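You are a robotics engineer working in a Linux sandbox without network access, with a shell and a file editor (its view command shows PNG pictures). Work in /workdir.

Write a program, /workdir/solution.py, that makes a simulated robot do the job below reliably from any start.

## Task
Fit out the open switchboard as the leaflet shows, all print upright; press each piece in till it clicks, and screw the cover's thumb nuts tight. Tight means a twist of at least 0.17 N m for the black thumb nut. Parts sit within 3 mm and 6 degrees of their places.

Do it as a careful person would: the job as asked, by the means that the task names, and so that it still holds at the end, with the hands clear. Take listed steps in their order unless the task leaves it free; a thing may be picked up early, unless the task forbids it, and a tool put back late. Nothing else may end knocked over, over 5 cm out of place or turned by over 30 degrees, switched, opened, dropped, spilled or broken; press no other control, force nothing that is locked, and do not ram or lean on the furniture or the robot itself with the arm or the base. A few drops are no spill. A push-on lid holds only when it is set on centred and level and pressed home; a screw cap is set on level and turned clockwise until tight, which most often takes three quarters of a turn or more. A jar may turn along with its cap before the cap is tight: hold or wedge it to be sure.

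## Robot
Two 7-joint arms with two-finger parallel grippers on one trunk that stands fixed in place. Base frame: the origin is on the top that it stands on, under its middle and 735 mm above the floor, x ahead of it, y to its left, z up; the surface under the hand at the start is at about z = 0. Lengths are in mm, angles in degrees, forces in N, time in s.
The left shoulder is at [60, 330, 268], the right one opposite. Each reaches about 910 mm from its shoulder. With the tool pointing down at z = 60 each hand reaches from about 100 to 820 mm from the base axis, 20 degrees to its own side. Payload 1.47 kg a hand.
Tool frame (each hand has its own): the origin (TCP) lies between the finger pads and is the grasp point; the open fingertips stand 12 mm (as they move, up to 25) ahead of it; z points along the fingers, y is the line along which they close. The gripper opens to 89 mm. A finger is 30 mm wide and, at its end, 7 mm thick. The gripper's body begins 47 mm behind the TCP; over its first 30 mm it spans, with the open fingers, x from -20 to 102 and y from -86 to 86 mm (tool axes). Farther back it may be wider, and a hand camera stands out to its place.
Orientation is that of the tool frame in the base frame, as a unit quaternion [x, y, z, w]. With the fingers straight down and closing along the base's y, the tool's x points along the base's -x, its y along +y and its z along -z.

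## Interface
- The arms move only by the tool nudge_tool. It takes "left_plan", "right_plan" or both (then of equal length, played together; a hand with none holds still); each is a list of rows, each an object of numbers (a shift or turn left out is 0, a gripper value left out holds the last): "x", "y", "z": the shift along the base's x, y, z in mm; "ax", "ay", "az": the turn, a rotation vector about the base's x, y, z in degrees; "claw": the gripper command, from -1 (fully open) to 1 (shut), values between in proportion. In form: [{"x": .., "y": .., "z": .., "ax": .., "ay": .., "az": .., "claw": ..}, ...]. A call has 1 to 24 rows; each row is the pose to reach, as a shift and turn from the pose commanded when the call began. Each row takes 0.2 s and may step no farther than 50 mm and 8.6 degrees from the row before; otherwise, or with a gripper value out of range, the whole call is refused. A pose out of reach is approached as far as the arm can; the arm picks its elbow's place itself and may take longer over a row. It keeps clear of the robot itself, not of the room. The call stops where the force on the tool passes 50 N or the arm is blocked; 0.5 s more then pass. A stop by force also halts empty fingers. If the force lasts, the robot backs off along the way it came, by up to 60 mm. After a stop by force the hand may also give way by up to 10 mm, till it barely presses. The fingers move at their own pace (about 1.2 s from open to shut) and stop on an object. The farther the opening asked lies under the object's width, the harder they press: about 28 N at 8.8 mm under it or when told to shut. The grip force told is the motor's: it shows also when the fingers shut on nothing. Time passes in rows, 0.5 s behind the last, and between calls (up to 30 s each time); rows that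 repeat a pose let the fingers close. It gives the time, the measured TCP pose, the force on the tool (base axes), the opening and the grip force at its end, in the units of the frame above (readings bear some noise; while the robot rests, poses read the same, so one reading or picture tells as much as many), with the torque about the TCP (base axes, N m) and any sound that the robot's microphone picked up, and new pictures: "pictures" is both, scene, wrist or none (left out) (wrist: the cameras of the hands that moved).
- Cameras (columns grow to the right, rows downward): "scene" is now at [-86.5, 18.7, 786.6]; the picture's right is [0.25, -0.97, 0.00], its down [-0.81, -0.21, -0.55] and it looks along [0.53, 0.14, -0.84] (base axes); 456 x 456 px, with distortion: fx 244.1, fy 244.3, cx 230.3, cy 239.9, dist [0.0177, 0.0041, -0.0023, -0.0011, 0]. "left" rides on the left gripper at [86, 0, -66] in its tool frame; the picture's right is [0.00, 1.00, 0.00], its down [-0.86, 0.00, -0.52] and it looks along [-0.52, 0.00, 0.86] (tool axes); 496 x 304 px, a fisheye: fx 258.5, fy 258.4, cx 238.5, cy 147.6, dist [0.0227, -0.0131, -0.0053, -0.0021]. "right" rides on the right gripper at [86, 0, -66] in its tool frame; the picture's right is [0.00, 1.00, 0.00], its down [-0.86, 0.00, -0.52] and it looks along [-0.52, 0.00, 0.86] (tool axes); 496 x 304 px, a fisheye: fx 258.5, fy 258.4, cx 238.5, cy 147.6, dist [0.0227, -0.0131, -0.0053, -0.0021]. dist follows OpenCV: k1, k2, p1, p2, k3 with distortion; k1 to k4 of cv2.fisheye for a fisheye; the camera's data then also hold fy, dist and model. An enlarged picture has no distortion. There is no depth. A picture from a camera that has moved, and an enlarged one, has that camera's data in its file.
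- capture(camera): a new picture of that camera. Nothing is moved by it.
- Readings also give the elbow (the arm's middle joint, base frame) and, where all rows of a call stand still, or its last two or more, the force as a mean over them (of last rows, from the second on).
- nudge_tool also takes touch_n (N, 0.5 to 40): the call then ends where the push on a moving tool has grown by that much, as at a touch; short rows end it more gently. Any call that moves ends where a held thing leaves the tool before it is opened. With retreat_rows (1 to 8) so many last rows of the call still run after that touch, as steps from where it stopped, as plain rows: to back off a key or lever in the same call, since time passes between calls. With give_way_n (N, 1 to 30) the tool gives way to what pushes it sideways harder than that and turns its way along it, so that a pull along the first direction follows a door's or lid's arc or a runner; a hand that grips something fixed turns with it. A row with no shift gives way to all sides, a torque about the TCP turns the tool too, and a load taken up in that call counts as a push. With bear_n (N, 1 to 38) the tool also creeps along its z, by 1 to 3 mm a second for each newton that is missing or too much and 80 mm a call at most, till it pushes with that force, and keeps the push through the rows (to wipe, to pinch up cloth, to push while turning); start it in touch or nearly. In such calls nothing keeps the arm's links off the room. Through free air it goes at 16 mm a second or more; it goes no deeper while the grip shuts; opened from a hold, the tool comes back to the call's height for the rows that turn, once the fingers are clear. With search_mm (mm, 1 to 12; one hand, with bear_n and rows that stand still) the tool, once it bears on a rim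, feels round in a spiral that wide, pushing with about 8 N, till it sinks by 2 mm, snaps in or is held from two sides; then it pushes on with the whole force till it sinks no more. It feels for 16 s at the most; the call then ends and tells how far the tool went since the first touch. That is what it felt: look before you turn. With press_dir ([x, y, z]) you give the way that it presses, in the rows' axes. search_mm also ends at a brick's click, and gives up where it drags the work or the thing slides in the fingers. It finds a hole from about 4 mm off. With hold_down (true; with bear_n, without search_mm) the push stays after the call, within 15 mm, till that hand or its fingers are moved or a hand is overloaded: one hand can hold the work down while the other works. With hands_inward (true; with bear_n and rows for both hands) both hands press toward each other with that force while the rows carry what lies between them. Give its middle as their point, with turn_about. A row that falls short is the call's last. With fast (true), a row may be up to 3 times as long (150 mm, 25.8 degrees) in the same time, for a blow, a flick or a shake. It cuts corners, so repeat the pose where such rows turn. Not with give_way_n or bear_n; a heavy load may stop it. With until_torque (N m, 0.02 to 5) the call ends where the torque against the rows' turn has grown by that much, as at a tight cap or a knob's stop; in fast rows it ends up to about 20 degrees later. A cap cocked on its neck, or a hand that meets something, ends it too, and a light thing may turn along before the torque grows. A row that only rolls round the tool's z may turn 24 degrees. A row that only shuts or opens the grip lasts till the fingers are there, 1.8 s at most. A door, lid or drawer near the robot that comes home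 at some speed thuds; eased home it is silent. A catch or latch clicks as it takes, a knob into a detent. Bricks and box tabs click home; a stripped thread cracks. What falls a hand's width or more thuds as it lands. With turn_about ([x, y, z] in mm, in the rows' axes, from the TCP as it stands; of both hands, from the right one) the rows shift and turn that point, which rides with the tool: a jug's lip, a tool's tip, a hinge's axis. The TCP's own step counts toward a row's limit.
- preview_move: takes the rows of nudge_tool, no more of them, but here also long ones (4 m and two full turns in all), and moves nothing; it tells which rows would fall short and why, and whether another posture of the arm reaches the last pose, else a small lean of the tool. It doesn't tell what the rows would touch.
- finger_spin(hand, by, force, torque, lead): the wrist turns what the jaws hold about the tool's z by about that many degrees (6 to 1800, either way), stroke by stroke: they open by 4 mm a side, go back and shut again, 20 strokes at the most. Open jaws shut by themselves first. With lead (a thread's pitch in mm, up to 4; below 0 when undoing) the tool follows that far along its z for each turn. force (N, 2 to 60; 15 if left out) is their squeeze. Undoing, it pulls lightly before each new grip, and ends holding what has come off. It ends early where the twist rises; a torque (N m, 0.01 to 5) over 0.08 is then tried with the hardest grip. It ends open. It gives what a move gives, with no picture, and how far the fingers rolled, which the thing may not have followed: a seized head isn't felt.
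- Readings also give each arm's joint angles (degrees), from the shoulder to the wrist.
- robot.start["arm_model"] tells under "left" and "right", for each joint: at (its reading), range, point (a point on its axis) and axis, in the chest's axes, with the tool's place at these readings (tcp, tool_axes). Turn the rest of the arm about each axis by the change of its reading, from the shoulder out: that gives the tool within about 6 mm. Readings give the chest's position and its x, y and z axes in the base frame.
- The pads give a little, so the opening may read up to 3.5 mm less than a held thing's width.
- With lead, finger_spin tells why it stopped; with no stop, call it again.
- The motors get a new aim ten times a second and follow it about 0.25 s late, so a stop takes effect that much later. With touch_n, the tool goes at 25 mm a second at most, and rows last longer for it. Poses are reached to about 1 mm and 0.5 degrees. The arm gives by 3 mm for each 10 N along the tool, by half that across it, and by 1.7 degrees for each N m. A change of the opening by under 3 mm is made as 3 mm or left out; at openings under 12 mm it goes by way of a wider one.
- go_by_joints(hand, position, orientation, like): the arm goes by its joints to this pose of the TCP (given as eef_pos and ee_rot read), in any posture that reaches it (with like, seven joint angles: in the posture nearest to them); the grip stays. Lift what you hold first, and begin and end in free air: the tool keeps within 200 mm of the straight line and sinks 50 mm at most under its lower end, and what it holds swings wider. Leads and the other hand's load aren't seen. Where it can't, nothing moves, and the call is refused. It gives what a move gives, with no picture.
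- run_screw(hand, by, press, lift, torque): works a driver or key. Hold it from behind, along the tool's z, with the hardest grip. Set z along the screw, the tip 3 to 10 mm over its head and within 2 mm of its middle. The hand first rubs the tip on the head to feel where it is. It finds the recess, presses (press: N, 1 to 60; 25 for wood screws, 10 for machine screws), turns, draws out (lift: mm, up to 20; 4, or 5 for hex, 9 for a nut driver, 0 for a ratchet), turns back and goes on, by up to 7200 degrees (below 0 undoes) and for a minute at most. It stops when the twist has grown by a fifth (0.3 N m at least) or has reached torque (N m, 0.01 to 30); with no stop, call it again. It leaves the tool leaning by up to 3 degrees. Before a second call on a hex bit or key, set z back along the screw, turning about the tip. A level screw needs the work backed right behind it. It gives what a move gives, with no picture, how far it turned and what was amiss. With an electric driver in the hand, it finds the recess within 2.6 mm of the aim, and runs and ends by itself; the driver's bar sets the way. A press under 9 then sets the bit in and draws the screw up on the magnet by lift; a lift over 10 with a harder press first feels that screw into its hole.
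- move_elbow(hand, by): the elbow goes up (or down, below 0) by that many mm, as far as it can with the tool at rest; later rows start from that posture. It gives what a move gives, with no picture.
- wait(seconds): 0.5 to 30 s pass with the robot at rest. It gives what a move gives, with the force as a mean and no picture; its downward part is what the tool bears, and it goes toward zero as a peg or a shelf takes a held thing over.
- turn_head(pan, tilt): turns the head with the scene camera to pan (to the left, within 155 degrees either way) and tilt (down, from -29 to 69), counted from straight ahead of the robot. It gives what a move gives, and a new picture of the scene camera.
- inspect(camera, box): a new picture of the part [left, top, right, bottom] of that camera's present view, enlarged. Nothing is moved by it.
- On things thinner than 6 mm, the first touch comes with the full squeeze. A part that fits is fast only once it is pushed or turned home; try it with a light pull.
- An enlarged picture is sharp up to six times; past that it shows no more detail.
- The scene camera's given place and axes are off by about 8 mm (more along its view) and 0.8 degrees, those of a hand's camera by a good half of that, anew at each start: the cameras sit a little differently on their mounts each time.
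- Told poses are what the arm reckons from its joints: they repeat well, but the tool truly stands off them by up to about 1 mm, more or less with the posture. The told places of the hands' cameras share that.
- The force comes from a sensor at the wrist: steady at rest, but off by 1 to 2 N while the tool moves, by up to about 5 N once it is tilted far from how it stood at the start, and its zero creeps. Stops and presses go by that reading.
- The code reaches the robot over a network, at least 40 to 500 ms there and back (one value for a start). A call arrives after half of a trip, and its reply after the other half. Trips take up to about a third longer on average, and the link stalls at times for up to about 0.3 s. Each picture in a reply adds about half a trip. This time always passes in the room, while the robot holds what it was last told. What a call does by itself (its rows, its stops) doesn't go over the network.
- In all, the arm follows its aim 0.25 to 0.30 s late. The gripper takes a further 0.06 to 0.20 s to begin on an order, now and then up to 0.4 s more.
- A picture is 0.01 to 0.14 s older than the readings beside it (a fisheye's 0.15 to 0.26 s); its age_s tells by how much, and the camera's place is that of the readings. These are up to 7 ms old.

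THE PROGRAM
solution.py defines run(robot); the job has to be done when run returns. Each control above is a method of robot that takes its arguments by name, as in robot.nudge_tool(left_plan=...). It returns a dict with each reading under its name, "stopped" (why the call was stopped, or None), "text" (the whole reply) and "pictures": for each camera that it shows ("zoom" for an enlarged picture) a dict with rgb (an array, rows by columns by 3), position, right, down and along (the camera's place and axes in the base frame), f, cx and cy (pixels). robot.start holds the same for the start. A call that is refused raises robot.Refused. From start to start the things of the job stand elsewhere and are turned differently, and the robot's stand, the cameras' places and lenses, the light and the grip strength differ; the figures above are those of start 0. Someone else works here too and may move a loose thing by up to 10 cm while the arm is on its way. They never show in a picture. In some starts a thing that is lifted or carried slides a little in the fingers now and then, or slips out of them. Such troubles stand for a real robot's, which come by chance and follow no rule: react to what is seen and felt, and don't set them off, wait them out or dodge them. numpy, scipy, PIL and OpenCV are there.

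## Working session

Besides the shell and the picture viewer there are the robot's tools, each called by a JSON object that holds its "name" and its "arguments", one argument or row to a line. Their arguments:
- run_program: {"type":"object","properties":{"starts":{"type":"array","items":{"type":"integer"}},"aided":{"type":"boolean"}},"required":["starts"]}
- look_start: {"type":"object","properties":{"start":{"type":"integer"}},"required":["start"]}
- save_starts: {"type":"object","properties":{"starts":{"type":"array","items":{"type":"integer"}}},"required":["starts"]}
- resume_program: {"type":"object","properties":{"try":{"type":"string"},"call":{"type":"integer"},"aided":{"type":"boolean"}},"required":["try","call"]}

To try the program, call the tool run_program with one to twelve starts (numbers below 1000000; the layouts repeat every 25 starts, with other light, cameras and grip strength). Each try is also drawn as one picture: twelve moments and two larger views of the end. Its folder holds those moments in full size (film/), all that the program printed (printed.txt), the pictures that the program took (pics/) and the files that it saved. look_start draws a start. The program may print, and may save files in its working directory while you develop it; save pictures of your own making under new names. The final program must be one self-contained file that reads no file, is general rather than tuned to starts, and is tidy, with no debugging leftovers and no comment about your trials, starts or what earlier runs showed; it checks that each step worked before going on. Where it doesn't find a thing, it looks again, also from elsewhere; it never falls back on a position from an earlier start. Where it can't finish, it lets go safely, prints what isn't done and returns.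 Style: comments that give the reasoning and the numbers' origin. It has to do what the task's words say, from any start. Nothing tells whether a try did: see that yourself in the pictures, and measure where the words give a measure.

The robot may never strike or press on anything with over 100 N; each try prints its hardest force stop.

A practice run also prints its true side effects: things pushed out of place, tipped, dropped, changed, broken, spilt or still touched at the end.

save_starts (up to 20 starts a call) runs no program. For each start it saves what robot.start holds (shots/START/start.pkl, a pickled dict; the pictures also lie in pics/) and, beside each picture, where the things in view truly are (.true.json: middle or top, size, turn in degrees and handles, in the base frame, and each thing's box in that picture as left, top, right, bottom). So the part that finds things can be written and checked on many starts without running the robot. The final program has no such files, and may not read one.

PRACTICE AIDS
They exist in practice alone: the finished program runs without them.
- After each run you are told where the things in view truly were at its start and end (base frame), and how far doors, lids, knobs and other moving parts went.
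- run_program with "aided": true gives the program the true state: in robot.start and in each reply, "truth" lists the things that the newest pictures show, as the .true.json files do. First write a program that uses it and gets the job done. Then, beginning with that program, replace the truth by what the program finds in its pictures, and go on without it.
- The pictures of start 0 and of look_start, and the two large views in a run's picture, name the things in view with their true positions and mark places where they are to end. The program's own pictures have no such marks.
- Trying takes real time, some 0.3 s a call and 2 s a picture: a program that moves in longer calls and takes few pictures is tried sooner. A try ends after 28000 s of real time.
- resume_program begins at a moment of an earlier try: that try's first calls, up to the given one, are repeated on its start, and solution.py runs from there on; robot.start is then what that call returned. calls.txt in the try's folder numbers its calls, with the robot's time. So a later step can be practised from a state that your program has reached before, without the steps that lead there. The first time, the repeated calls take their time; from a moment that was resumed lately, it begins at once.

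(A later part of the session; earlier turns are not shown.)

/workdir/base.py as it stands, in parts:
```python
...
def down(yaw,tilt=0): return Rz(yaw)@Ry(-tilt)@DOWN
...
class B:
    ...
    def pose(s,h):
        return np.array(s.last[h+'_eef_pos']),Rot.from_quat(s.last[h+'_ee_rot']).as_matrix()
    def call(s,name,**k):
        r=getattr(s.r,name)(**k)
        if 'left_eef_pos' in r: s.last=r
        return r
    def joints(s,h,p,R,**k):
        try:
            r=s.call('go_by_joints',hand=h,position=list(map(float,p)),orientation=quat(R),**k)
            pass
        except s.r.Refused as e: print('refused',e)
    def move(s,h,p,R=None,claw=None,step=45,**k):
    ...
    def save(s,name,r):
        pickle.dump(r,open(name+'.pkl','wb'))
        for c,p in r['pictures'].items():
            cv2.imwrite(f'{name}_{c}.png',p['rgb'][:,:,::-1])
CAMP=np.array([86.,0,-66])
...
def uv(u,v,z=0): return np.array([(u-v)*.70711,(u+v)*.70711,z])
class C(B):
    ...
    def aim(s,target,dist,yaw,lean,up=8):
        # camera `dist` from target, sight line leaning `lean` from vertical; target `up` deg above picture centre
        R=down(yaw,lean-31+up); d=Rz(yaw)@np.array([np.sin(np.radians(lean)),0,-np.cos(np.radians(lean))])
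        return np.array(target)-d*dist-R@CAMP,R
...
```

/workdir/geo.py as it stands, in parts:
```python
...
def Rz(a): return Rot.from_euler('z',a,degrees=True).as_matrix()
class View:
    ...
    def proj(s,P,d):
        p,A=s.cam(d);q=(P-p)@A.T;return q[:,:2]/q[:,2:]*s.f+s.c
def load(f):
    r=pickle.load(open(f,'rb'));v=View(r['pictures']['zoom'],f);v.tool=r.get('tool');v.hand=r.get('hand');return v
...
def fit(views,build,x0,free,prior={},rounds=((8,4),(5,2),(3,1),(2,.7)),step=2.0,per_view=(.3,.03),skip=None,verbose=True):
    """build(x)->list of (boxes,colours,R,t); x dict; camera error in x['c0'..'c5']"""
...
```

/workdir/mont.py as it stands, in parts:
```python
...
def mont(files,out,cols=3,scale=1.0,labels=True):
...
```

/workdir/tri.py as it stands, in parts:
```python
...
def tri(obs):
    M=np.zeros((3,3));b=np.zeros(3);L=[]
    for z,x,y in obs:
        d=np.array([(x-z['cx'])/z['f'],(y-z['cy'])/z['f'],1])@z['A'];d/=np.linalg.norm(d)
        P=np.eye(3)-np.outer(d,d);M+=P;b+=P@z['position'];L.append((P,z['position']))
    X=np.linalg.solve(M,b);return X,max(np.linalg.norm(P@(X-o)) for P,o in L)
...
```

View /workdir/v/a.png

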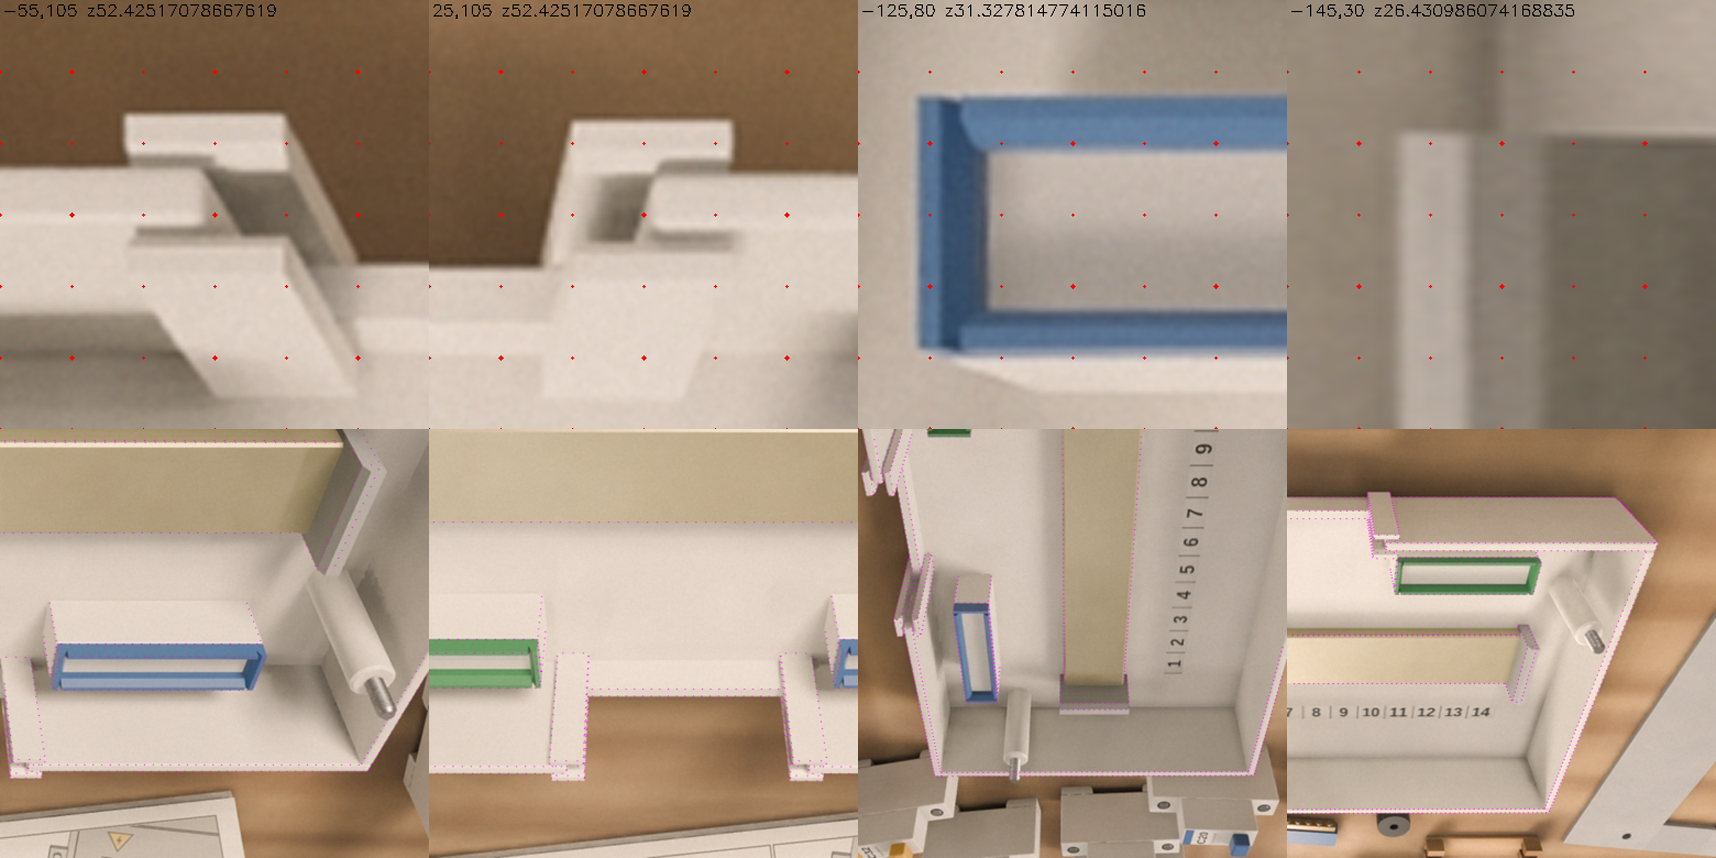

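```bash
cd /workdir; cat > fitcover.py <<'EOF'
from geo import *
import glob,mont
V=[load(f) for f in sorted(glob.glob('runs/008_start2/cover*.pkl'))]
pf=pickle.load(open('partfit.pkl','rb'));cam=[f'c{k}' for k in range(6)]
x0=dict(x=770,y=569,a=127,W=162,H=93,t=3,wx=127,wy=23.5,hx=60,hy=58,hl=25,hw=4,hz=22,hx2=60,hy2=58,ly0=-40,ly1=-28,lx=126,**{k:pf[k] for k in cam})
def build(p):
    globals().update({'_'+k:v for k,v in p.items()})
    B=[(-_W,_W,_wy,_H,0,_t),(-_W,_W,-_H,-_wy,0,_t),(-_W,-_wx,-_wy,_wy,0,_t),(_wx,_W,-_wy,_wy,0,_t),(_hx-_hl,_hx+_hl,_hy-_hw,_hy+_hw,_t,_hz),(-_hx2-_hl,-_hx2+_hl,-_hy2-_hw,-_hy2+_hw,_t,_hz),(-_lx,_lx,_ly0,_ly1,_t-1,_t+.001)]
    return [(B,'ggggggw',Rz(_a),np.array([_x,_y,0]))]
x,sd,ims=fit(V,build,x0,['x','y','a'],rounds=((8,3),(6,2),(4,1.5)),step=3,verbose=False)
def ortho(v,z,x0_,x1,y0,y1,s=8):
    X,Y=np.meshgrid(np.arange(x0_,x1,1/s),np.arange(y1,y0,-1/s));P=np.c_[X.ravel(),Y.ravel(),np.full(X.size,z)]@Rz(x['a']).T+[x['x'],x['y'],0]
    p=v.proj(P,np.array([x[k] for k in cam])).astype('f');im=cv2.remap(v.rgb[:,:,::-1].copy(),p[:,0].reshape(X.shape),p[:,1].reshape(X.shape),cv2.INTER_CUBIC)
    for a in range(int(np.ceil(x0_/10))*10,int(x1),10):
        for b in range(int(np.ceil(y0/10))*10,int(y1),10): cv2.circle(im,(int((a-x0_)*s),int((y1-b)*s)),1+(a%50==0 and b%50==0)*2,(0,0,255),-1)
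    return im
print(x['x'],x['y'],x['a'])
mont.mont([ortho(V[0],3,-170,0,-100,100,4),ortho(V[1],3,0,170,-100,100,4)],'v/a.png',2,1)
d=[k for k in x0 if k not in cam]
for hx,hy in [(65,52),(70,55),(60,55)]:
    y,sd,ims=fit(V,build,dict(x,hx=hx,hx2=hx,hy=hy,hy2=hy),d,prior={k:(x[k],.5 if k in('t',) else 5) for k in d},rounds=((14,6),(10,4),(6,2),(4,1.5),(3,1),(3,.7),(2,.5)),step=3,verbose=False)
    print(', '.join(f'{k}={y[k]:.2f}' for k in sd if k[0]!='v'))
EOF
python3 fitcover.py
```

```text
770.2530279323562 568.8182946170914 127.18481278110363
x=771.71, y=569.35, a=127.13, W=163.79, H=94.09, t=0.15, wx=129.56, wy=23.79, hx=67.50, hy=53.38, hl=21.78, hw=5.41, hz=21.79, hx2=65.80, hy2=48.41, ly0=-42.95, ly1=-30.67, lx=129.73
x=771.71, y=569.35, a=127.13, W=163.79, H=94.09, t=0.15, wx=129.55, wy=23.79, hx=60.53, hy=57.76, hl=24.34, hw=4.31, hz=19.60, hx2=60.85, hy2=59.53, ly0=-42.95, ly1=-30.67, lx=129.73
x=771.71, y=569.35, a=127.13, W=163.79, H=94.09, t=0.15, wx=129.55, wy=23.79, hx=60.00, hy=58.00, hl=25.00, hw=4.00, hz=22.00, hx2=60.00, hy2=58.00, ly0=-42.95, ly1=-30.67, lx=129.72
```

View /workdir/v/a.png

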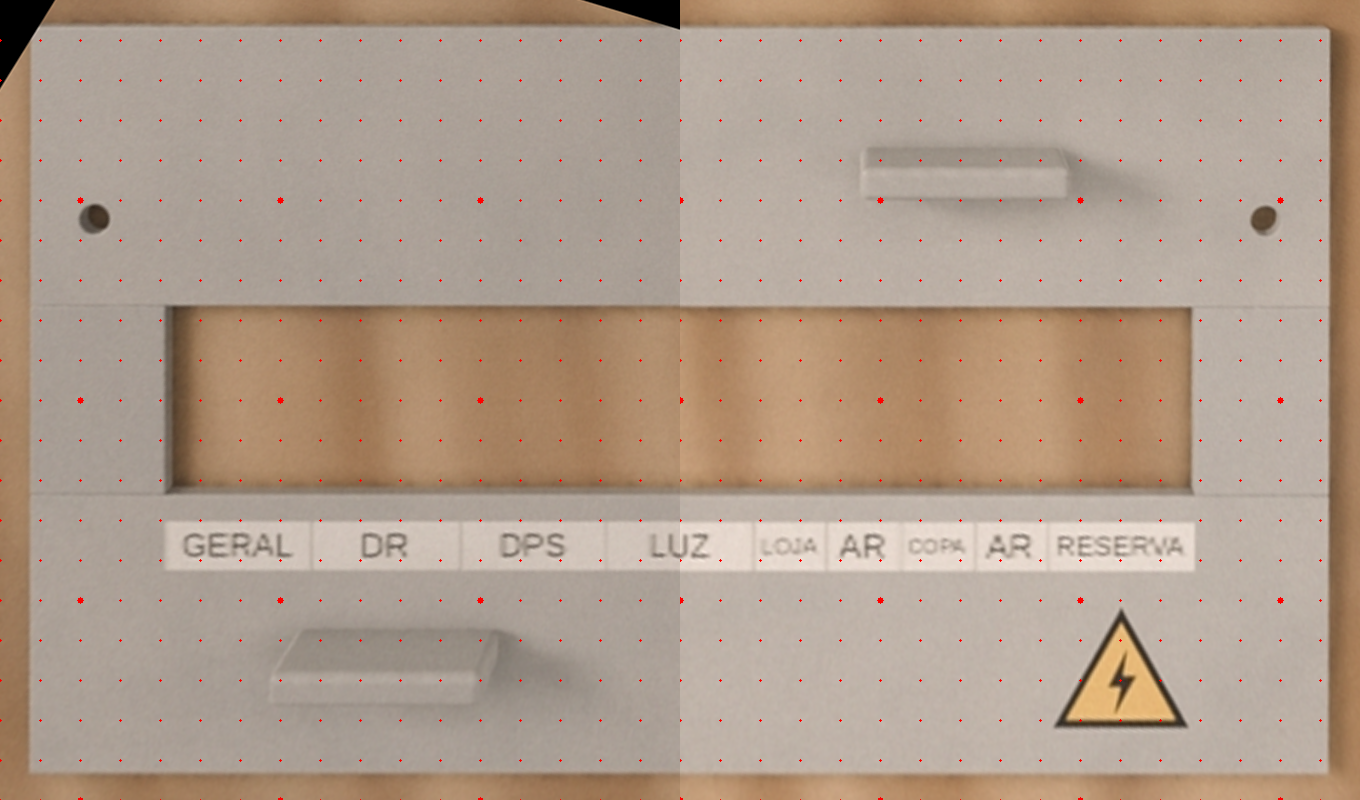

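```bash
cd /workdir
cat base.py > solution.py; cat >> solution.py <<'EOF'
def sweep(b,h,p,R,via=None):
    p0,R0=b.pose(h)
    if via is not None: b.move(h,(p0+p)/2,via)
    r=b.move(h,p,R)
    if r['stopped'] or np.linalg.norm(np.array(r[h+'_eef_pos'])-p)>5: print('short',r['stopped'],r[h+'_eef_pos'],p.round())
    b.log.append((h,r[h+'_eef_pos'],r[h+'_ee_rot'],r[h+'_joint angles']))
def shot(b,h,name):
    r=b.r.inspect(camera=h,box=[128,0,348,220]); r['tool']=b.pose(h); r['hand']=h; pickle.dump(r,open(name+'.pkl','wb'))
def run(robot):
    b=C(robot); b.log=[]
    c=uv(620,-100,20)
    b.move('left',uv(700,50,420),down(-45,-20))
    for k,(yaw,lean) in enumerate([(50,35),(85,40)]):
        sweep(b,'right',*b.aim(c,470,yaw,lean)); shot(b,'right',f'r{k}')
    b.move('right',[250,-380,340],down(0))
    for k,(yaw,lean,d) in enumerate([(-45,10,430),(-135,25,430)]):
        sweep(b,'left',*b.aim(c,d,yaw,lean)); shot(b,'left',f'c{k}')
    for k,(u,v) in enumerate([(620,-40),(860,-110),(760,-270),(560,-270),(370,-270),(190,-270),(190,-50),(390,-50)]):
        sweep(b,'left',*b.aim(uv(u,v),450,135,0)); shot(b,'left',f's{k}')
    pickle.dump(b.log,open('log.pkl','wb'))
EOF
```

```text
(no output)
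```

{"name": "run_program", "arguments": {
  "starts": [7]
}}

```text
start 7: the program ran to its end; ended at 37 s after 26 calls; force stops 0; side effects: none; picture: runs/009_start7/film.png
truly, at the start (base frame, mm): grey front cover middle [805.0, 541.0, 11.0], turned 135.0 degrees; cable entry plate middle [621.0, 425.0, 21.0], turned 79.0 degrees; red main switch middle [103.0, 179.0, 18.0], turned -12.0 degrees; black leakage switch middle [311.0, -89.0, 18.0], turned 23.0 degrees; surge protector base middle [217.0, 245.0, 18.0], turned 143.0 degrees; orange surge cartridge middle [299.0, 39.0, 7.0], turned -90.0 degrees; orange surge cartridge middle [558.0, 191.0, 7.0], turned 134.0 degrees; green circuit breaker middle [463.0, 28.0, 38.0], turned 54.0 degrees; green circuit breaker middle [289.0, 153.0, 38.0], turned 57.0 degrees; blue circuit breaker middle [499.0, 80.0, 38.0], turned 33.0 degrees; yellow circuit breaker middle [506.0, 158.0, 38.0], turned 22.0 degrees; blue circuit breaker middle [395.0, 155.0, 38.0], turned 16.0 degrees; yellow circuit breaker middle [324.0, 271.0, 38.0], turned 45.0 degrees; blue neutral bar middle [685.0, 224.0, 5.0], turned -147.0 degrees; green earth bar middle [595.0, 148.0, 5.0], turned 45.0 degrees; black thumb nut middle [679.0, 338.0, 9.0], turned 68.0 degrees
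truly, at the end (base frame, mm): grey front cover middle [805.0, 541.0, 11.0], turned 135.0 degrees; cable entry plate middle [621.0, 425.0, 21.0], turned 79.0 degrees; red main switch middle [103.0, 179.0, 18.0], turned -12.0 degrees; black leakage switch middle [311.0, -89.0, 18.0], turned 23.0 degrees; surge protector base middle [217.0, 245.0, 18.0], turned 143.0 degrees; orange surge cartridge middle [299.0, 39.0, 7.0], turned -90.0 degrees; orange surge cartridge middle [558.0, 191.0, 7.0], turned 134.0 degrees; green circuit breaker middle [463.0, 28.0, 38.0], turned 54.0 degrees; green circuit breaker middle [289.0, 153.0, 38.0], turned 57.0 degrees; blue circuit breaker middle [499.0, 80.0, 38.0], turned 33.0 degrees; yellow circuit breaker middle [506.0, 158.0, 38.0], turned 22.0 degrees; blue circuit breaker middle [395.0, 155.0, 38.0], turned 16.0 degrees; yellow circuit breaker middle [324.0, 271.0, 38.0], turned 45.0 degrees; blue neutral bar middle [685.0, 224.0, 5.0], turned -147.0 degrees; green earth bar middle [595.0, 148.0, 5.0], turned 45.0 degrees; black thumb nut middle [679.0, 338.0, 9.0], turned 68.0 degrees
short None [467.3, 185.1, 345.1] [492. 168. 342.]
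short stopped in row 4 (left hand): the arm was blocked (upper arm on something outside); the commanded pose is now the measured one [225.2, 44.6, 355.5] [132. 137. 356.]
```

```bash
cd /workdir; cat > pk.py <<'EOF'
import sys,pickle,mont
ims=[pickle.load(open(f,'rb'))['pictures']['zoom']['rgb'][:,:,::-1].copy() for f in sys.argv[4:]]
mont.mont(ims,sys.argv[1],int(sys.argv[2]),float(sys.argv[3]))
EOF
R=runs/009_start7; python3 pk.py v/a.png 4 .8 $R/[rcs][0-9].pkl; python3 -c "
import pickle
for l in pickle.load(open('$R/log.pkl','rb')):print(l[0],l[1],l[3])"
```

```text
right [398.6, 236.4, 357.9] [50.6, 32.1, 16.2, 55.9, -11.6, 81.6, -166.2]
right [467.3, 185.1, 345.1] [12.9, 73.2, 117.8, 62.3, -87.5, 106.2, -175.2]
left [505.0, 372.8, 360.6] [-38.1, 2.4, 39.1, 92.0, -10.9, 95.5, 136.2]
left [575.2, 432.1, 346.6] [-48.2, 14.7, 43.8, 83.1, -9.1, 87.8, 39.9]
left [428.6, 447.8, 355.0] [-49.1, -25.2, 14.4, 123.1, 29.3, 78.9, -85.6]
left [648.8, 568.5, 356.5] [-41.2, 29.4, 17.6, 61.9, 13.3, 82.7, -72.2]
left [689.9, 385.3, 354.7] [-30.0, 22.3, 24.7, 75.0, 9.7, 70.9, -55.2]
left [550.2, 242.3, 356.4] [-27.4, -11.7, 28.3, 112.9, 24.1, 62.4, -52.2]
left [414.3, 108.6, 354.9] [-17.4, -37.3, 34.5, 129.4, 34.8, 64.8, -40.2]
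left [287.3, -19.7, 355.7] [-9.1, -51.0, 46.3, 128.5, 42.0, 69.9, -20.8]
left [225.2, 44.6, 355.5] [1.6, -65.9, 34.3, 139.4, 40.3, 78.7, -21.6]
left [273.7, 278.7, 354.0] [-2.6, -67.8, -1.5, 148.1, 15.8, 84.2, -47.7]
```

View /workdir/v/a.png

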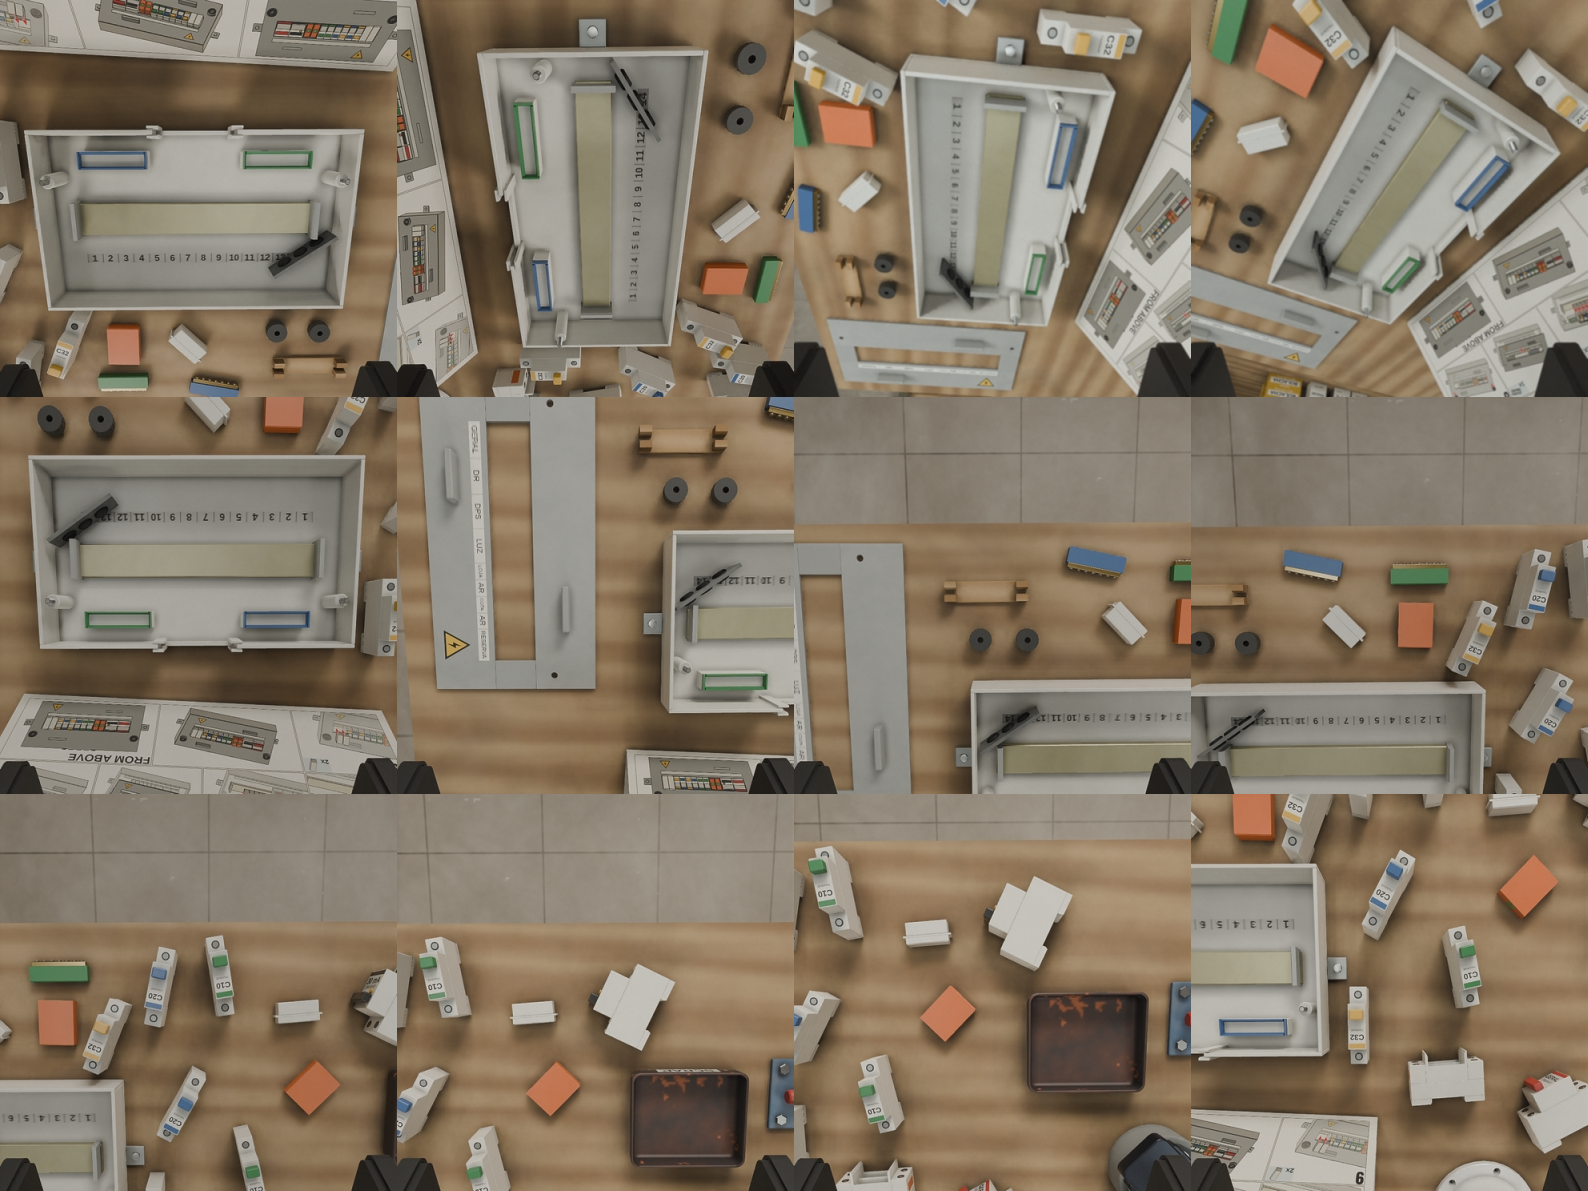

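```bash
cd /workdir; cat > kin.py <<'EOF'
import pickle,numpy as np
from scipy.spatial.transform import Rotation as Rot
from base import *
class Arm:
    def __init__(s,start,h):
        m=start['arm_model'][h];s.at=np.array(m['at']);s.pt=np.array(m['point'])+start['chest position'];s.ax=np.array(m['axis']);s.ax/=np.linalg.norm(s.ax,axis=1)[:,None]
        s.tcp=np.array(m['tcp'])+start['chest position'];s.R=np.array(m['tool_axes']).T;s.rng=np.array(m['range'])
    def fk(s,q):
        R=np.eye(3);t=np.zeros(3);P=[];A=[]
        Rs=Rot.from_rotvec(s.ax*(q-s.at)[:,None],degrees=True).as_matrix()
        for p,a,r in zip(s.pt,s.ax,Rs):
            P.append(R@p+t);A.append(R@a);t=t+R@(p-r@p);R=R@r
        return R@s.tcp+t,R@s.R,np.array(P),np.array(A)
    def ik(s,q,p,R,w=np.ones(7),n=4):
        q=np.array(q,float)
        for _ in range(n):
            t,Rt,P,A=s.fk(q);J=np.r_[np.cross(A,t-P).T/1000,A.T]*w
            e=np.r_[(p-t)/1000,Rot.from_matrix(R@Rt.T).as_rotvec()]
            q+=w*np.degrees(J.T@np.linalg.solve(J@J.T+1e-6*np.eye(6),e))
        return q
if __name__=='__main__':
    st=pickle.load(open('shots/7/start.pkl','rb'));L=pickle.load(open('runs/009_start7/log.pkl','rb'));a=Arm(st,'left')
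    np.set_printoptions(precision=1,suppress=True,linewidth=200)
    print(a.fk(np.zeros(7)));print(Arm(st,'right').fk(np.zeros(7))[2:])
    for l0,l1 in zip(L[2:-1],L[3:]):
        q=np.array(l0[3]);p0=np.array(l0[1]);R0=Rot.from_quat(l0[2]);p1=np.array(l1[1]);R1=Rot.from_quat(l1[2]);rv=(R1*R0.inv()).as_rotvec()
        for f in np.linspace(0,1,20): q=a.ik(q,p0+f*(p1-p0),(Rot.from_rotvec(rv*f)*R0).as_matrix())
        print(q,np.array(l1[3]),'fk err',np.linalg.norm(a.fk(np.array(l1[3]))[0]-p1).round(1),'elbow',a.fk(np.array(l1[3]))[2][3])
    for s in range(0,25,3):
        st=pickle.load(open(f'shots/{s}/start.pkl','rb'));print(s,st['pictures']['scene']['position'],st['left_joint angles'],st['right_joint angles'])
EOF
python3 kin.py
cat base.py > solution.py; cat >> solution.py <<'EOF'
import time
def run(robot):
    b=C(robot); t=time.time()
    b.move('left',[450,450,400])
    for k,(p,yaw) in enumerate([((300,-100,420),-215),((420,-60,300),-215)]):
        b.joints('right',p,down(yaw,30)); r=robot.inspect(camera='right',box=[90,0,390,300]); b.save(f'f{k}',r)
    print('t',time.time()-t); t=time.time()
    for i in range(5): robot.inspect(camera='right',box=[90,0,200,110])
    print('5 pics',time.time()-t); t=time.time()
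    for i in range(5): robot.wait(seconds=4)
    print('20 s',time.time()-t); t=time.time()
    r=robot.preview_move(right_plan=[dict(x=-200,y=400,z=-280)]); print(r.keys()); print(r['text'])
    r=robot.preview_move(left_plan=[dict(x=-250,y=-120,z=-380),dict(x=500,y=0,z=-380)]); print(r['text'])
    print('2 previews',time.time()-t)
    b.joints('left',[560,380,300],down(135,30)); r=robot.inspect(camera='left',box=[90,0,390,300]); b.save(f'f2',r)
    b.joints('left',[640,560,300],down(170,30)); r=robot.inspect(camera='left',box=[90,0,390,300]); b.save(f'f3',r)
EOF
```

```text
(array([ -41.2,  330. , 1150.1]), array([[-1., -0., -0.],
       [ 0., -1.,  0.],
       [-0.,  0.,  1.]]), array([[  59.9,  330. ,  267.9],
       [  59.9,  330. ,  267.9],
       [  59.9,  330. ,  560.9],
       [ 112.4,  330.1,  560.9],
       [  34.9,  330. ,  903.4],
       [  34.9,  330. ,  903.4],
       [ -41.2,  330.1, 1000.3]]), array([[ 0.,  0., -1.],
       [-0.,  1.,  0.],
       [ 0., -0., -1.],
       [ 0.,  1., -0.],
       [ 0., -0., -1.],
       [ 0.,  1., -0.],
       [ 0., -0., -1.]]))
(array([[  59.9, -330. ,  267.9],
       [  59.9, -330. ,  267.9],
       [  59.9, -330. ,  560.9],
       [ 112.4, -330. ,  560.9],
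       [  34.9, -330. ,  903.3],
       [  34.9, -330. ,  903.3],
       [ -41. , -330. , 1000.4]]), array([[ 0.,  0.,  1.],
       [ 0.,  1.,  0.],
       [ 0., -0.,  1.],
       [ 0.,  1.,  0.],
       [-0.,  0.,  1.],
       [ 0.,  1., -0.],
       [-0., -0.,  1.]]))
[-45.2  14.   40.   83.2  -8.   87.6  39. ] [-48.2  14.7  43.8  83.1  -9.1  87.8  39.9] fk err 0.6 elbow [161.  388.6 541.7]
[-50.5 -25.3  15.5 123.   29.8  79.2 -86.1] [-49.1 -25.2  14.4 123.1  29.3  78.9 -85.6] fk err 0.3 elbow [ 18.2 262.  554.7]
[-42.5  29.6  19.6  61.9  12.2  82.5 -71.7] [-41.2  29.4  17.6  61.9  13.3  82.7 -72.2] fk err 0.7 elbow [211.4 441.6 498.6]
[-27.8  21.9  21.7  75.   11.   71.  -55.8] [-30.   22.3  24.7  75.    9.7  70.9 -55.2] fk err 0.4 elbow [205.4 388.7 520.9]
[-28.3 -11.8  29.1 112.9  24.3  62.6 -52.4] [-27.4 -11.7  28.3 112.9  24.1  62.4 -52.2] fk err 0.6 elbow [ 58.8 301.4 564.2]
[-17.  -37.2  34.3 129.4  34.6  64.7 -40. ] [-17.4 -37.3  34.5 129.4  34.8  64.8 -40.2] fk err 0.4 elbow [-67.8 258.8 527.2]
[ -8.7 -50.6  46.1 128.5  41.6  69.7 -20.7] [ -9.1 -51.   46.3 128.5  42.   69.9 -20.8] fk err 0.7 elbow [-136.4  260.1  480.5]
[  1.6 -66.   34.3 139.4  40.3  78.7 -21.6] [  1.6 -65.9  34.3 139.4  40.3  78.7 -21.6] fk err 0.3 elbow [-190.6  307.4  427.2]
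[ -2.9 -67.7  -1.3 148.1  16.1  84.3 -47.9] [ -2.6 -67.8  -1.5 148.1  15.8  84.2 -47.7] fk err 0.5 elbow [-191.4  320.   427.2]
0 [-86.5  18.7 786.6] [-58.1, -19.6, 26.7, 119.5, 9.0, 78.3, 145.5] [47.5, 8.0, 4.1, 89.3, -0.6, 82.6, -128.4]
3 [-87.2  18.2 785.6] [-51.3, -28.8, 23.8, 119.3, 11.1, 87.5, 149.5] [30.9, 10.9, 10.8, 82.1, -2.1, 87.2, -138.4]
6 [-85.2  21.7 787. ] [-58.5, -25.3, 19.2, 115.7, 8.1, 88.2, 138.8] [45.2, 4.6, 4.1, 101.9, -0.3, 73.5, -130.6]
9 [-85.2  18.2 787.8] [-72.9, -21.5, 46.1, 120.1, 15.8, 75.8, 147.2] [45.9, 5.1, 3.8, 100.2, -0.3, 74.7, -130.2]
12 [-84.6  26.1 790.9] [-54.4, -25.2, 16.7, 124.8, 7.1, 79.5, 139.6] [27.4, 8.9, 13.4, 95.9, -2.1, 75.5, -138.9]
15 [-83.3  24.  791.7] [-59.8, -24.7, 20.1, 119.7, 8.3, 83.8, 137.7] [28.9, 9.8, 12.2, 98.0, -2.2, 72.5, -138.4]
18 [-85.1  19.2 788.2] [-54.4, -21.2, 15.6, 113.2, 5.6, 87.3, 140.0] [31.4, 9.7, 9.6, 96.2, -1.7, 74.2, -138.6]
21 [-84.4  22.2 789.9] [-58.1, -22.1, 25.7, 125.2, 9.7, 75.2, 143.5] [46.9, 8.0, 4.9, 92.6, -0.7, 79.5, -128.2]
24 [-90.3  30.6 786.8] [-51.7, -30.1, 28.9, 129.3, 14.4, 78.0, 150.8] [42.5, 3.4, 6.1, 98.7, -0.4, 77.8, -131.3]
```

{"name": "run_program", "arguments": {
  "starts": [7]
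}}

```text
start 7: the program ran to its end; ended at 38 s after 21 calls; force stops 0; side effects: none; picture: runs/010_start7/film.png
truly, at the start (base frame, mm): grey front cover middle [805.0, 541.0, 11.0], turned 135.0 degrees; cable entry plate middle [621.0, 425.0, 21.0], turned 79.0 degrees; red main switch middle [103.0, 179.0, 18.0], turned -12.0 degrees; black leakage switch middle [311.0, -89.0, 18.0], turned 23.0 degrees; surge protector base middle [217.0, 245.0, 18.0], turned 143.0 degrees; orange surge cartridge middle [299.0, 39.0, 7.0], turned -90.0 degrees; orange surge cartridge middle [558.0, 191.0, 7.0], turned 134.0 degrees; green circuit breaker middle [463.0, 28.0, 38.0], turned 54.0 degrees; green circuit breaker middle [289.0, 153.0, 38.0], turned 57.0 degrees; blue circuit breaker middle [499.0, 80.0, 38.0], turned 33.0 degrees; yellow circuit breaker middle [506.0, 158.0, 38.0], turned 22.0 degrees; blue circuit breaker middle [395.0, 155.0, 38.0], turned 16.0 degrees; yellow circuit breaker middle [324.0, 271.0, 38.0], turned 45.0 degrees; blue neutral bar middle [685.0, 224.0, 5.0], turned -147.0 degrees; green earth bar middle [595.0, 148.0, 5.0], turned 45.0 degrees; black thumb nut middle [679.0, 338.0, 9.0], turned 68.0 degrees
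truly, at the end (base frame, mm): grey front cover middle [805.0, 541.0, 11.0], turned 135.0 degrees; cable entry plate middle [621.0, 425.0, 21.0], turned 79.0 degrees; red main switch middle [103.0, 179.0, 18.0], turned -12.0 degrees; black leakage switch middle [311.0, -89.0, 18.0], turned 23.0 degrees; surge protector base middle [217.0, 245.0, 18.0], turned 143.0 degrees; orange surge cartridge middle [299.0, 39.0, 7.0], turned -90.0 degrees; orange surge cartridge middle [558.0, 191.0, 7.0], turned 134.0 degrees; green circuit breaker middle [463.0, 28.0, 38.0], turned 54.0 degrees; green circuit breaker middle [289.0, 153.0, 38.0], turned 57.0 degrees; blue circuit breaker middle [499.0, 80.0, 38.0], turned 33.0 degrees; yellow circuit breaker middle [506.0, 158.0, 38.0], turned 22.0 degrees; blue circuit breaker middle [395.0, 155.0, 38.0], turned 16.0 degrees; yellow circuit breaker middle [324.0, 271.0, 38.0], turned 45.0 degrees; blue neutral bar middle [685.0, 224.0, 5.0], turned -147.0 degrees; green earth bar middle [595.0, 148.0, 5.0], turned 45.0 degrees; black thumb nut middle [679.0, 338.0, 9.0], turned 68.0 degrees
t 11.870346784591675
5 pics 5.580881118774414
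20 s 18.88760256767273
dict_keys(['stopped', 'text', 'every row is in reach', 'pictures'])
every row is in reach
left hand would fall short: row 1, 2 (row 1: the arm would meet the robot's body; short by 100.0 mm and 0.0 degrees; no clear posture reaches the last pose from here)
2 previews 2.1920199394226074
refused it found no way there; nothing moved
```

```bash
cd /workdir; R=runs/010_start7; python3 pk.py v/a.png 4 1 $R/f[0-9].pkl
```

```text
(no output)
```

View /workdir/v/a.png

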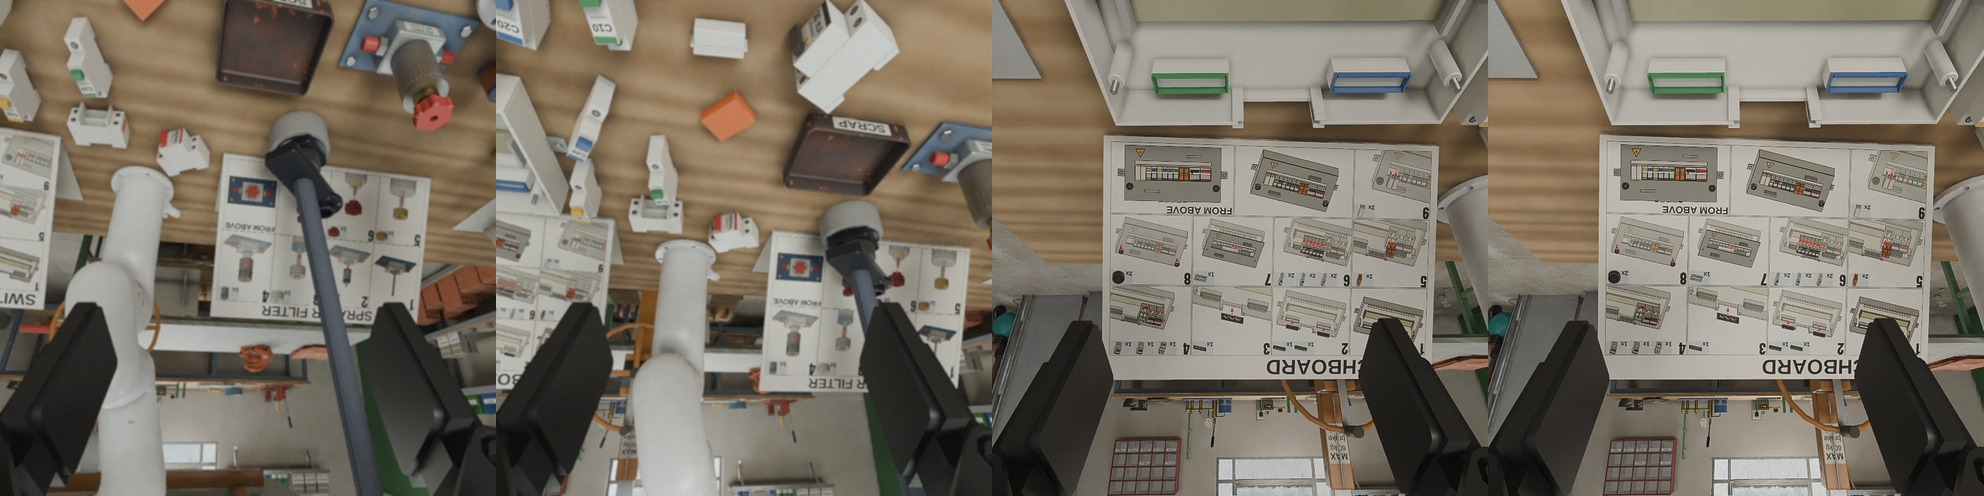

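```bash
cd /workdir; cat > t2.py <<'EOF'
from tri import *
np.set_printoptions(precision=0,suppress=True)
Z=[load(f'runs/010_start7/f{k}.pkl') for k in range(3)]
U=np.array([[.7071,.7071,0],[-.7071,.7071,0],[0,0,1]])
for n,a,b in [('leaf BR',(223,153),(276,230)),('leaf BL',(431,179),(494,244)),('leaf TR',(210,317),(266,391)),('tray1',(216,82),(286,180)),('tray2',(306,97),(378,196)),('pole foot',(297,130),(354,215)),('filter knob',(431,115),(496,215)),('stand rear',(80,203),(123,259))]:
    X,e=tri([(Z[0],*a),(Z[1],*b)]);print(n,X,U@X,round(e,1))
def onz(z,x,y,h=0):
    d=np.array([(x-z['cx'])/z['f'],(y-z['cy'])/z['f'],1])@z['A'];return z['position']+d*(h-z['position'][2])/d[2]
print([U@onz(Z[2],*p) for p in [(112,136),(447,145)]])
for h in (250,270,290,310): print(h,[U@onz(Z[2],*p,h) for p in [(118,380),(428,380)]])
S=load('runs/009_start7/s6.pkl');print('tray',[U@onz(S,x/.8,y/.8,25) for x,y in[(235,200),(353,297)]],'pole',U@onz(S,315/.8,375/.8,20))
EOF
python3 t2.py
```

```text
leaf BR [ 38. 134.  -6.] [122.  68.  -6.] 0.3
leaf BL [-213. -182.   23.] [-280.   22.   23.] 15.0
leaf TR [-63. 232. 262.] [120. 209. 262.] 2.7
tray1 [162.  47.   0.] [148. -81.   0.] 2.0
tray2 [ 87. -58.  30.] [  21. -102.   30.] 3.4
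pole foot [14. -6.  1.] [  6. -14.   1.] 0.2
filter knob [ -29. -192.   50.] [-156. -115.   50.] 0.5
stand rear [ 74. 559. -48.] [448. 343. -48.] 3.9
[array([830.,  61.,   0.]), array([403.,  76.,   0.])]
250 [array([883., 377., 250.]), array([345., 381., 250.])]
270 [array([815., 185., 270.]), array([445., 188., 270.])]
290 [array([747.,  -7., 290.]), array([545.,  -5., 290.])]
310 [array([ 678., -199.,  310.]), array([ 646., -198.,  310.])]
tray [array([ 153., -201.,   25.]), array([ 20., -95.,  25.])] pole [56. -2. 20.]
```

```bash
cd /workdir
cat base.py > solution.py; cat >> solution.py <<'EOF'
import time
def view_pose(cam,target,yaw,up=8):
    d=np.array(target,float)-cam;d/=np.linalg.norm(d);ax=np.cross([0,0,-1],d);s=np.linalg.norm(ax)
    R=Rot.from_rotvec(ax/(s+1e-9)*np.arcsin(s)).as_matrix()@down(yaw,up-31)
    return cam-R@CAMP,R
def both(b,**goals):
    D={};n=1
    for h,(p,R) in goals.items():
        p0,R0=b.pose(h);D[h]=np.r_[p-p0,Rot.from_matrix(R@R0.T).as_rotvec(degrees=True)]
        n=max(n,int(np.ceil(max(np.linalg.norm(D[h][:3])/48,np.linalg.norm(D[h][3:])/8.3))))
    r=b.call('nudge_tool',**{h+'_plan':[dict(zip(('x','y','z','ax','ay','az'),map(float,d*i/n))) for i in range(1,n+1)] for h,d in D.items()})
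    for h,(p,R) in goals.items():
        if r['stopped'] or np.linalg.norm(np.array(r[h+'_eef_pos'])-p)>5: print('short',h,r['stopped'],r[h+'_eef_pos'],p.round())
        b.log.append((h,r[h+'_eef_pos'],r[h+'_ee_rot'],r[h+'_joint angles']))
def shot(b,h,name):
    r=b.r.inspect(camera=h,box=[128,0,348,220]); r['tool']=b.pose(h); r['hand']=h; pickle.dump(r,open(name+'.pkl','wb'))
def V(c,t,yaw): return view_pose(uv(*c),uv(*t),yaw)
def run(robot):
    b=C(robot); b.log=[]; t0=time.time()
    seq=[dict(left=V((860,-50,450),(930,-110),-20),right=V((370,-110,420),(620,-100),35)),
         dict(left=V((830,-80,440),(640,-100),-110),right=V((450,-250,430),(620,-100),-30)),
         dict(left=V((760,-230,450),(760,-230),-190),right=V((180,-290,440),(200,-220),0)),
         dict(left=V((620,-100,450),(620,-100),135),right=V((190,-130,440),(230,-10),0)),
         dict(left=V((560,-260,450),(560,-230),135),right=(np.array([260,-380,330.]),down(0))),
         dict(left=V((370,-270,450),(350,-220),135)),
         dict(left=V((400,-110,450),(380,-30),135)),
         dict(left=V((640,30,440),(620,-120),-200))]
    for k,g in enumerate(seq):
        both(b,**g)
        for h in g:
            if not(h=='right' and k==4): shot(b,h,f'{h[0]}{k}')
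    pickle.dump(b.log,open('log.pkl','wb'))
    print(time.strftime('%H:%M:%S',time.gmtime(t0)),round(time.time()-t0))
EOF
cp solution.py survey.py; cat >> solution.py <<'EOF'
    b.move('left',[500,380,200],down(-135))
    for d in [(0,0,0),(0,0,0),(.5,0,0),(.5,0,0),(-.5,0,0),(-.5,0,0),(0,1,0),(0,-1,0),(0,0,-1),(0,0,-30),(0,0,30),(20,20,0),(-20,-20,0),(0,0,0)]:
        p0=b.pose('left')[0]; r=b.call('nudge_tool',left_plan=[dict(x=d[0],y=d[1],z=d[2])]); print(d,r['left_eef_pos'],r['left_ee_rot'],r['left_ft_force'],r['time_s'])
EOF
```

```text
(no output)
```

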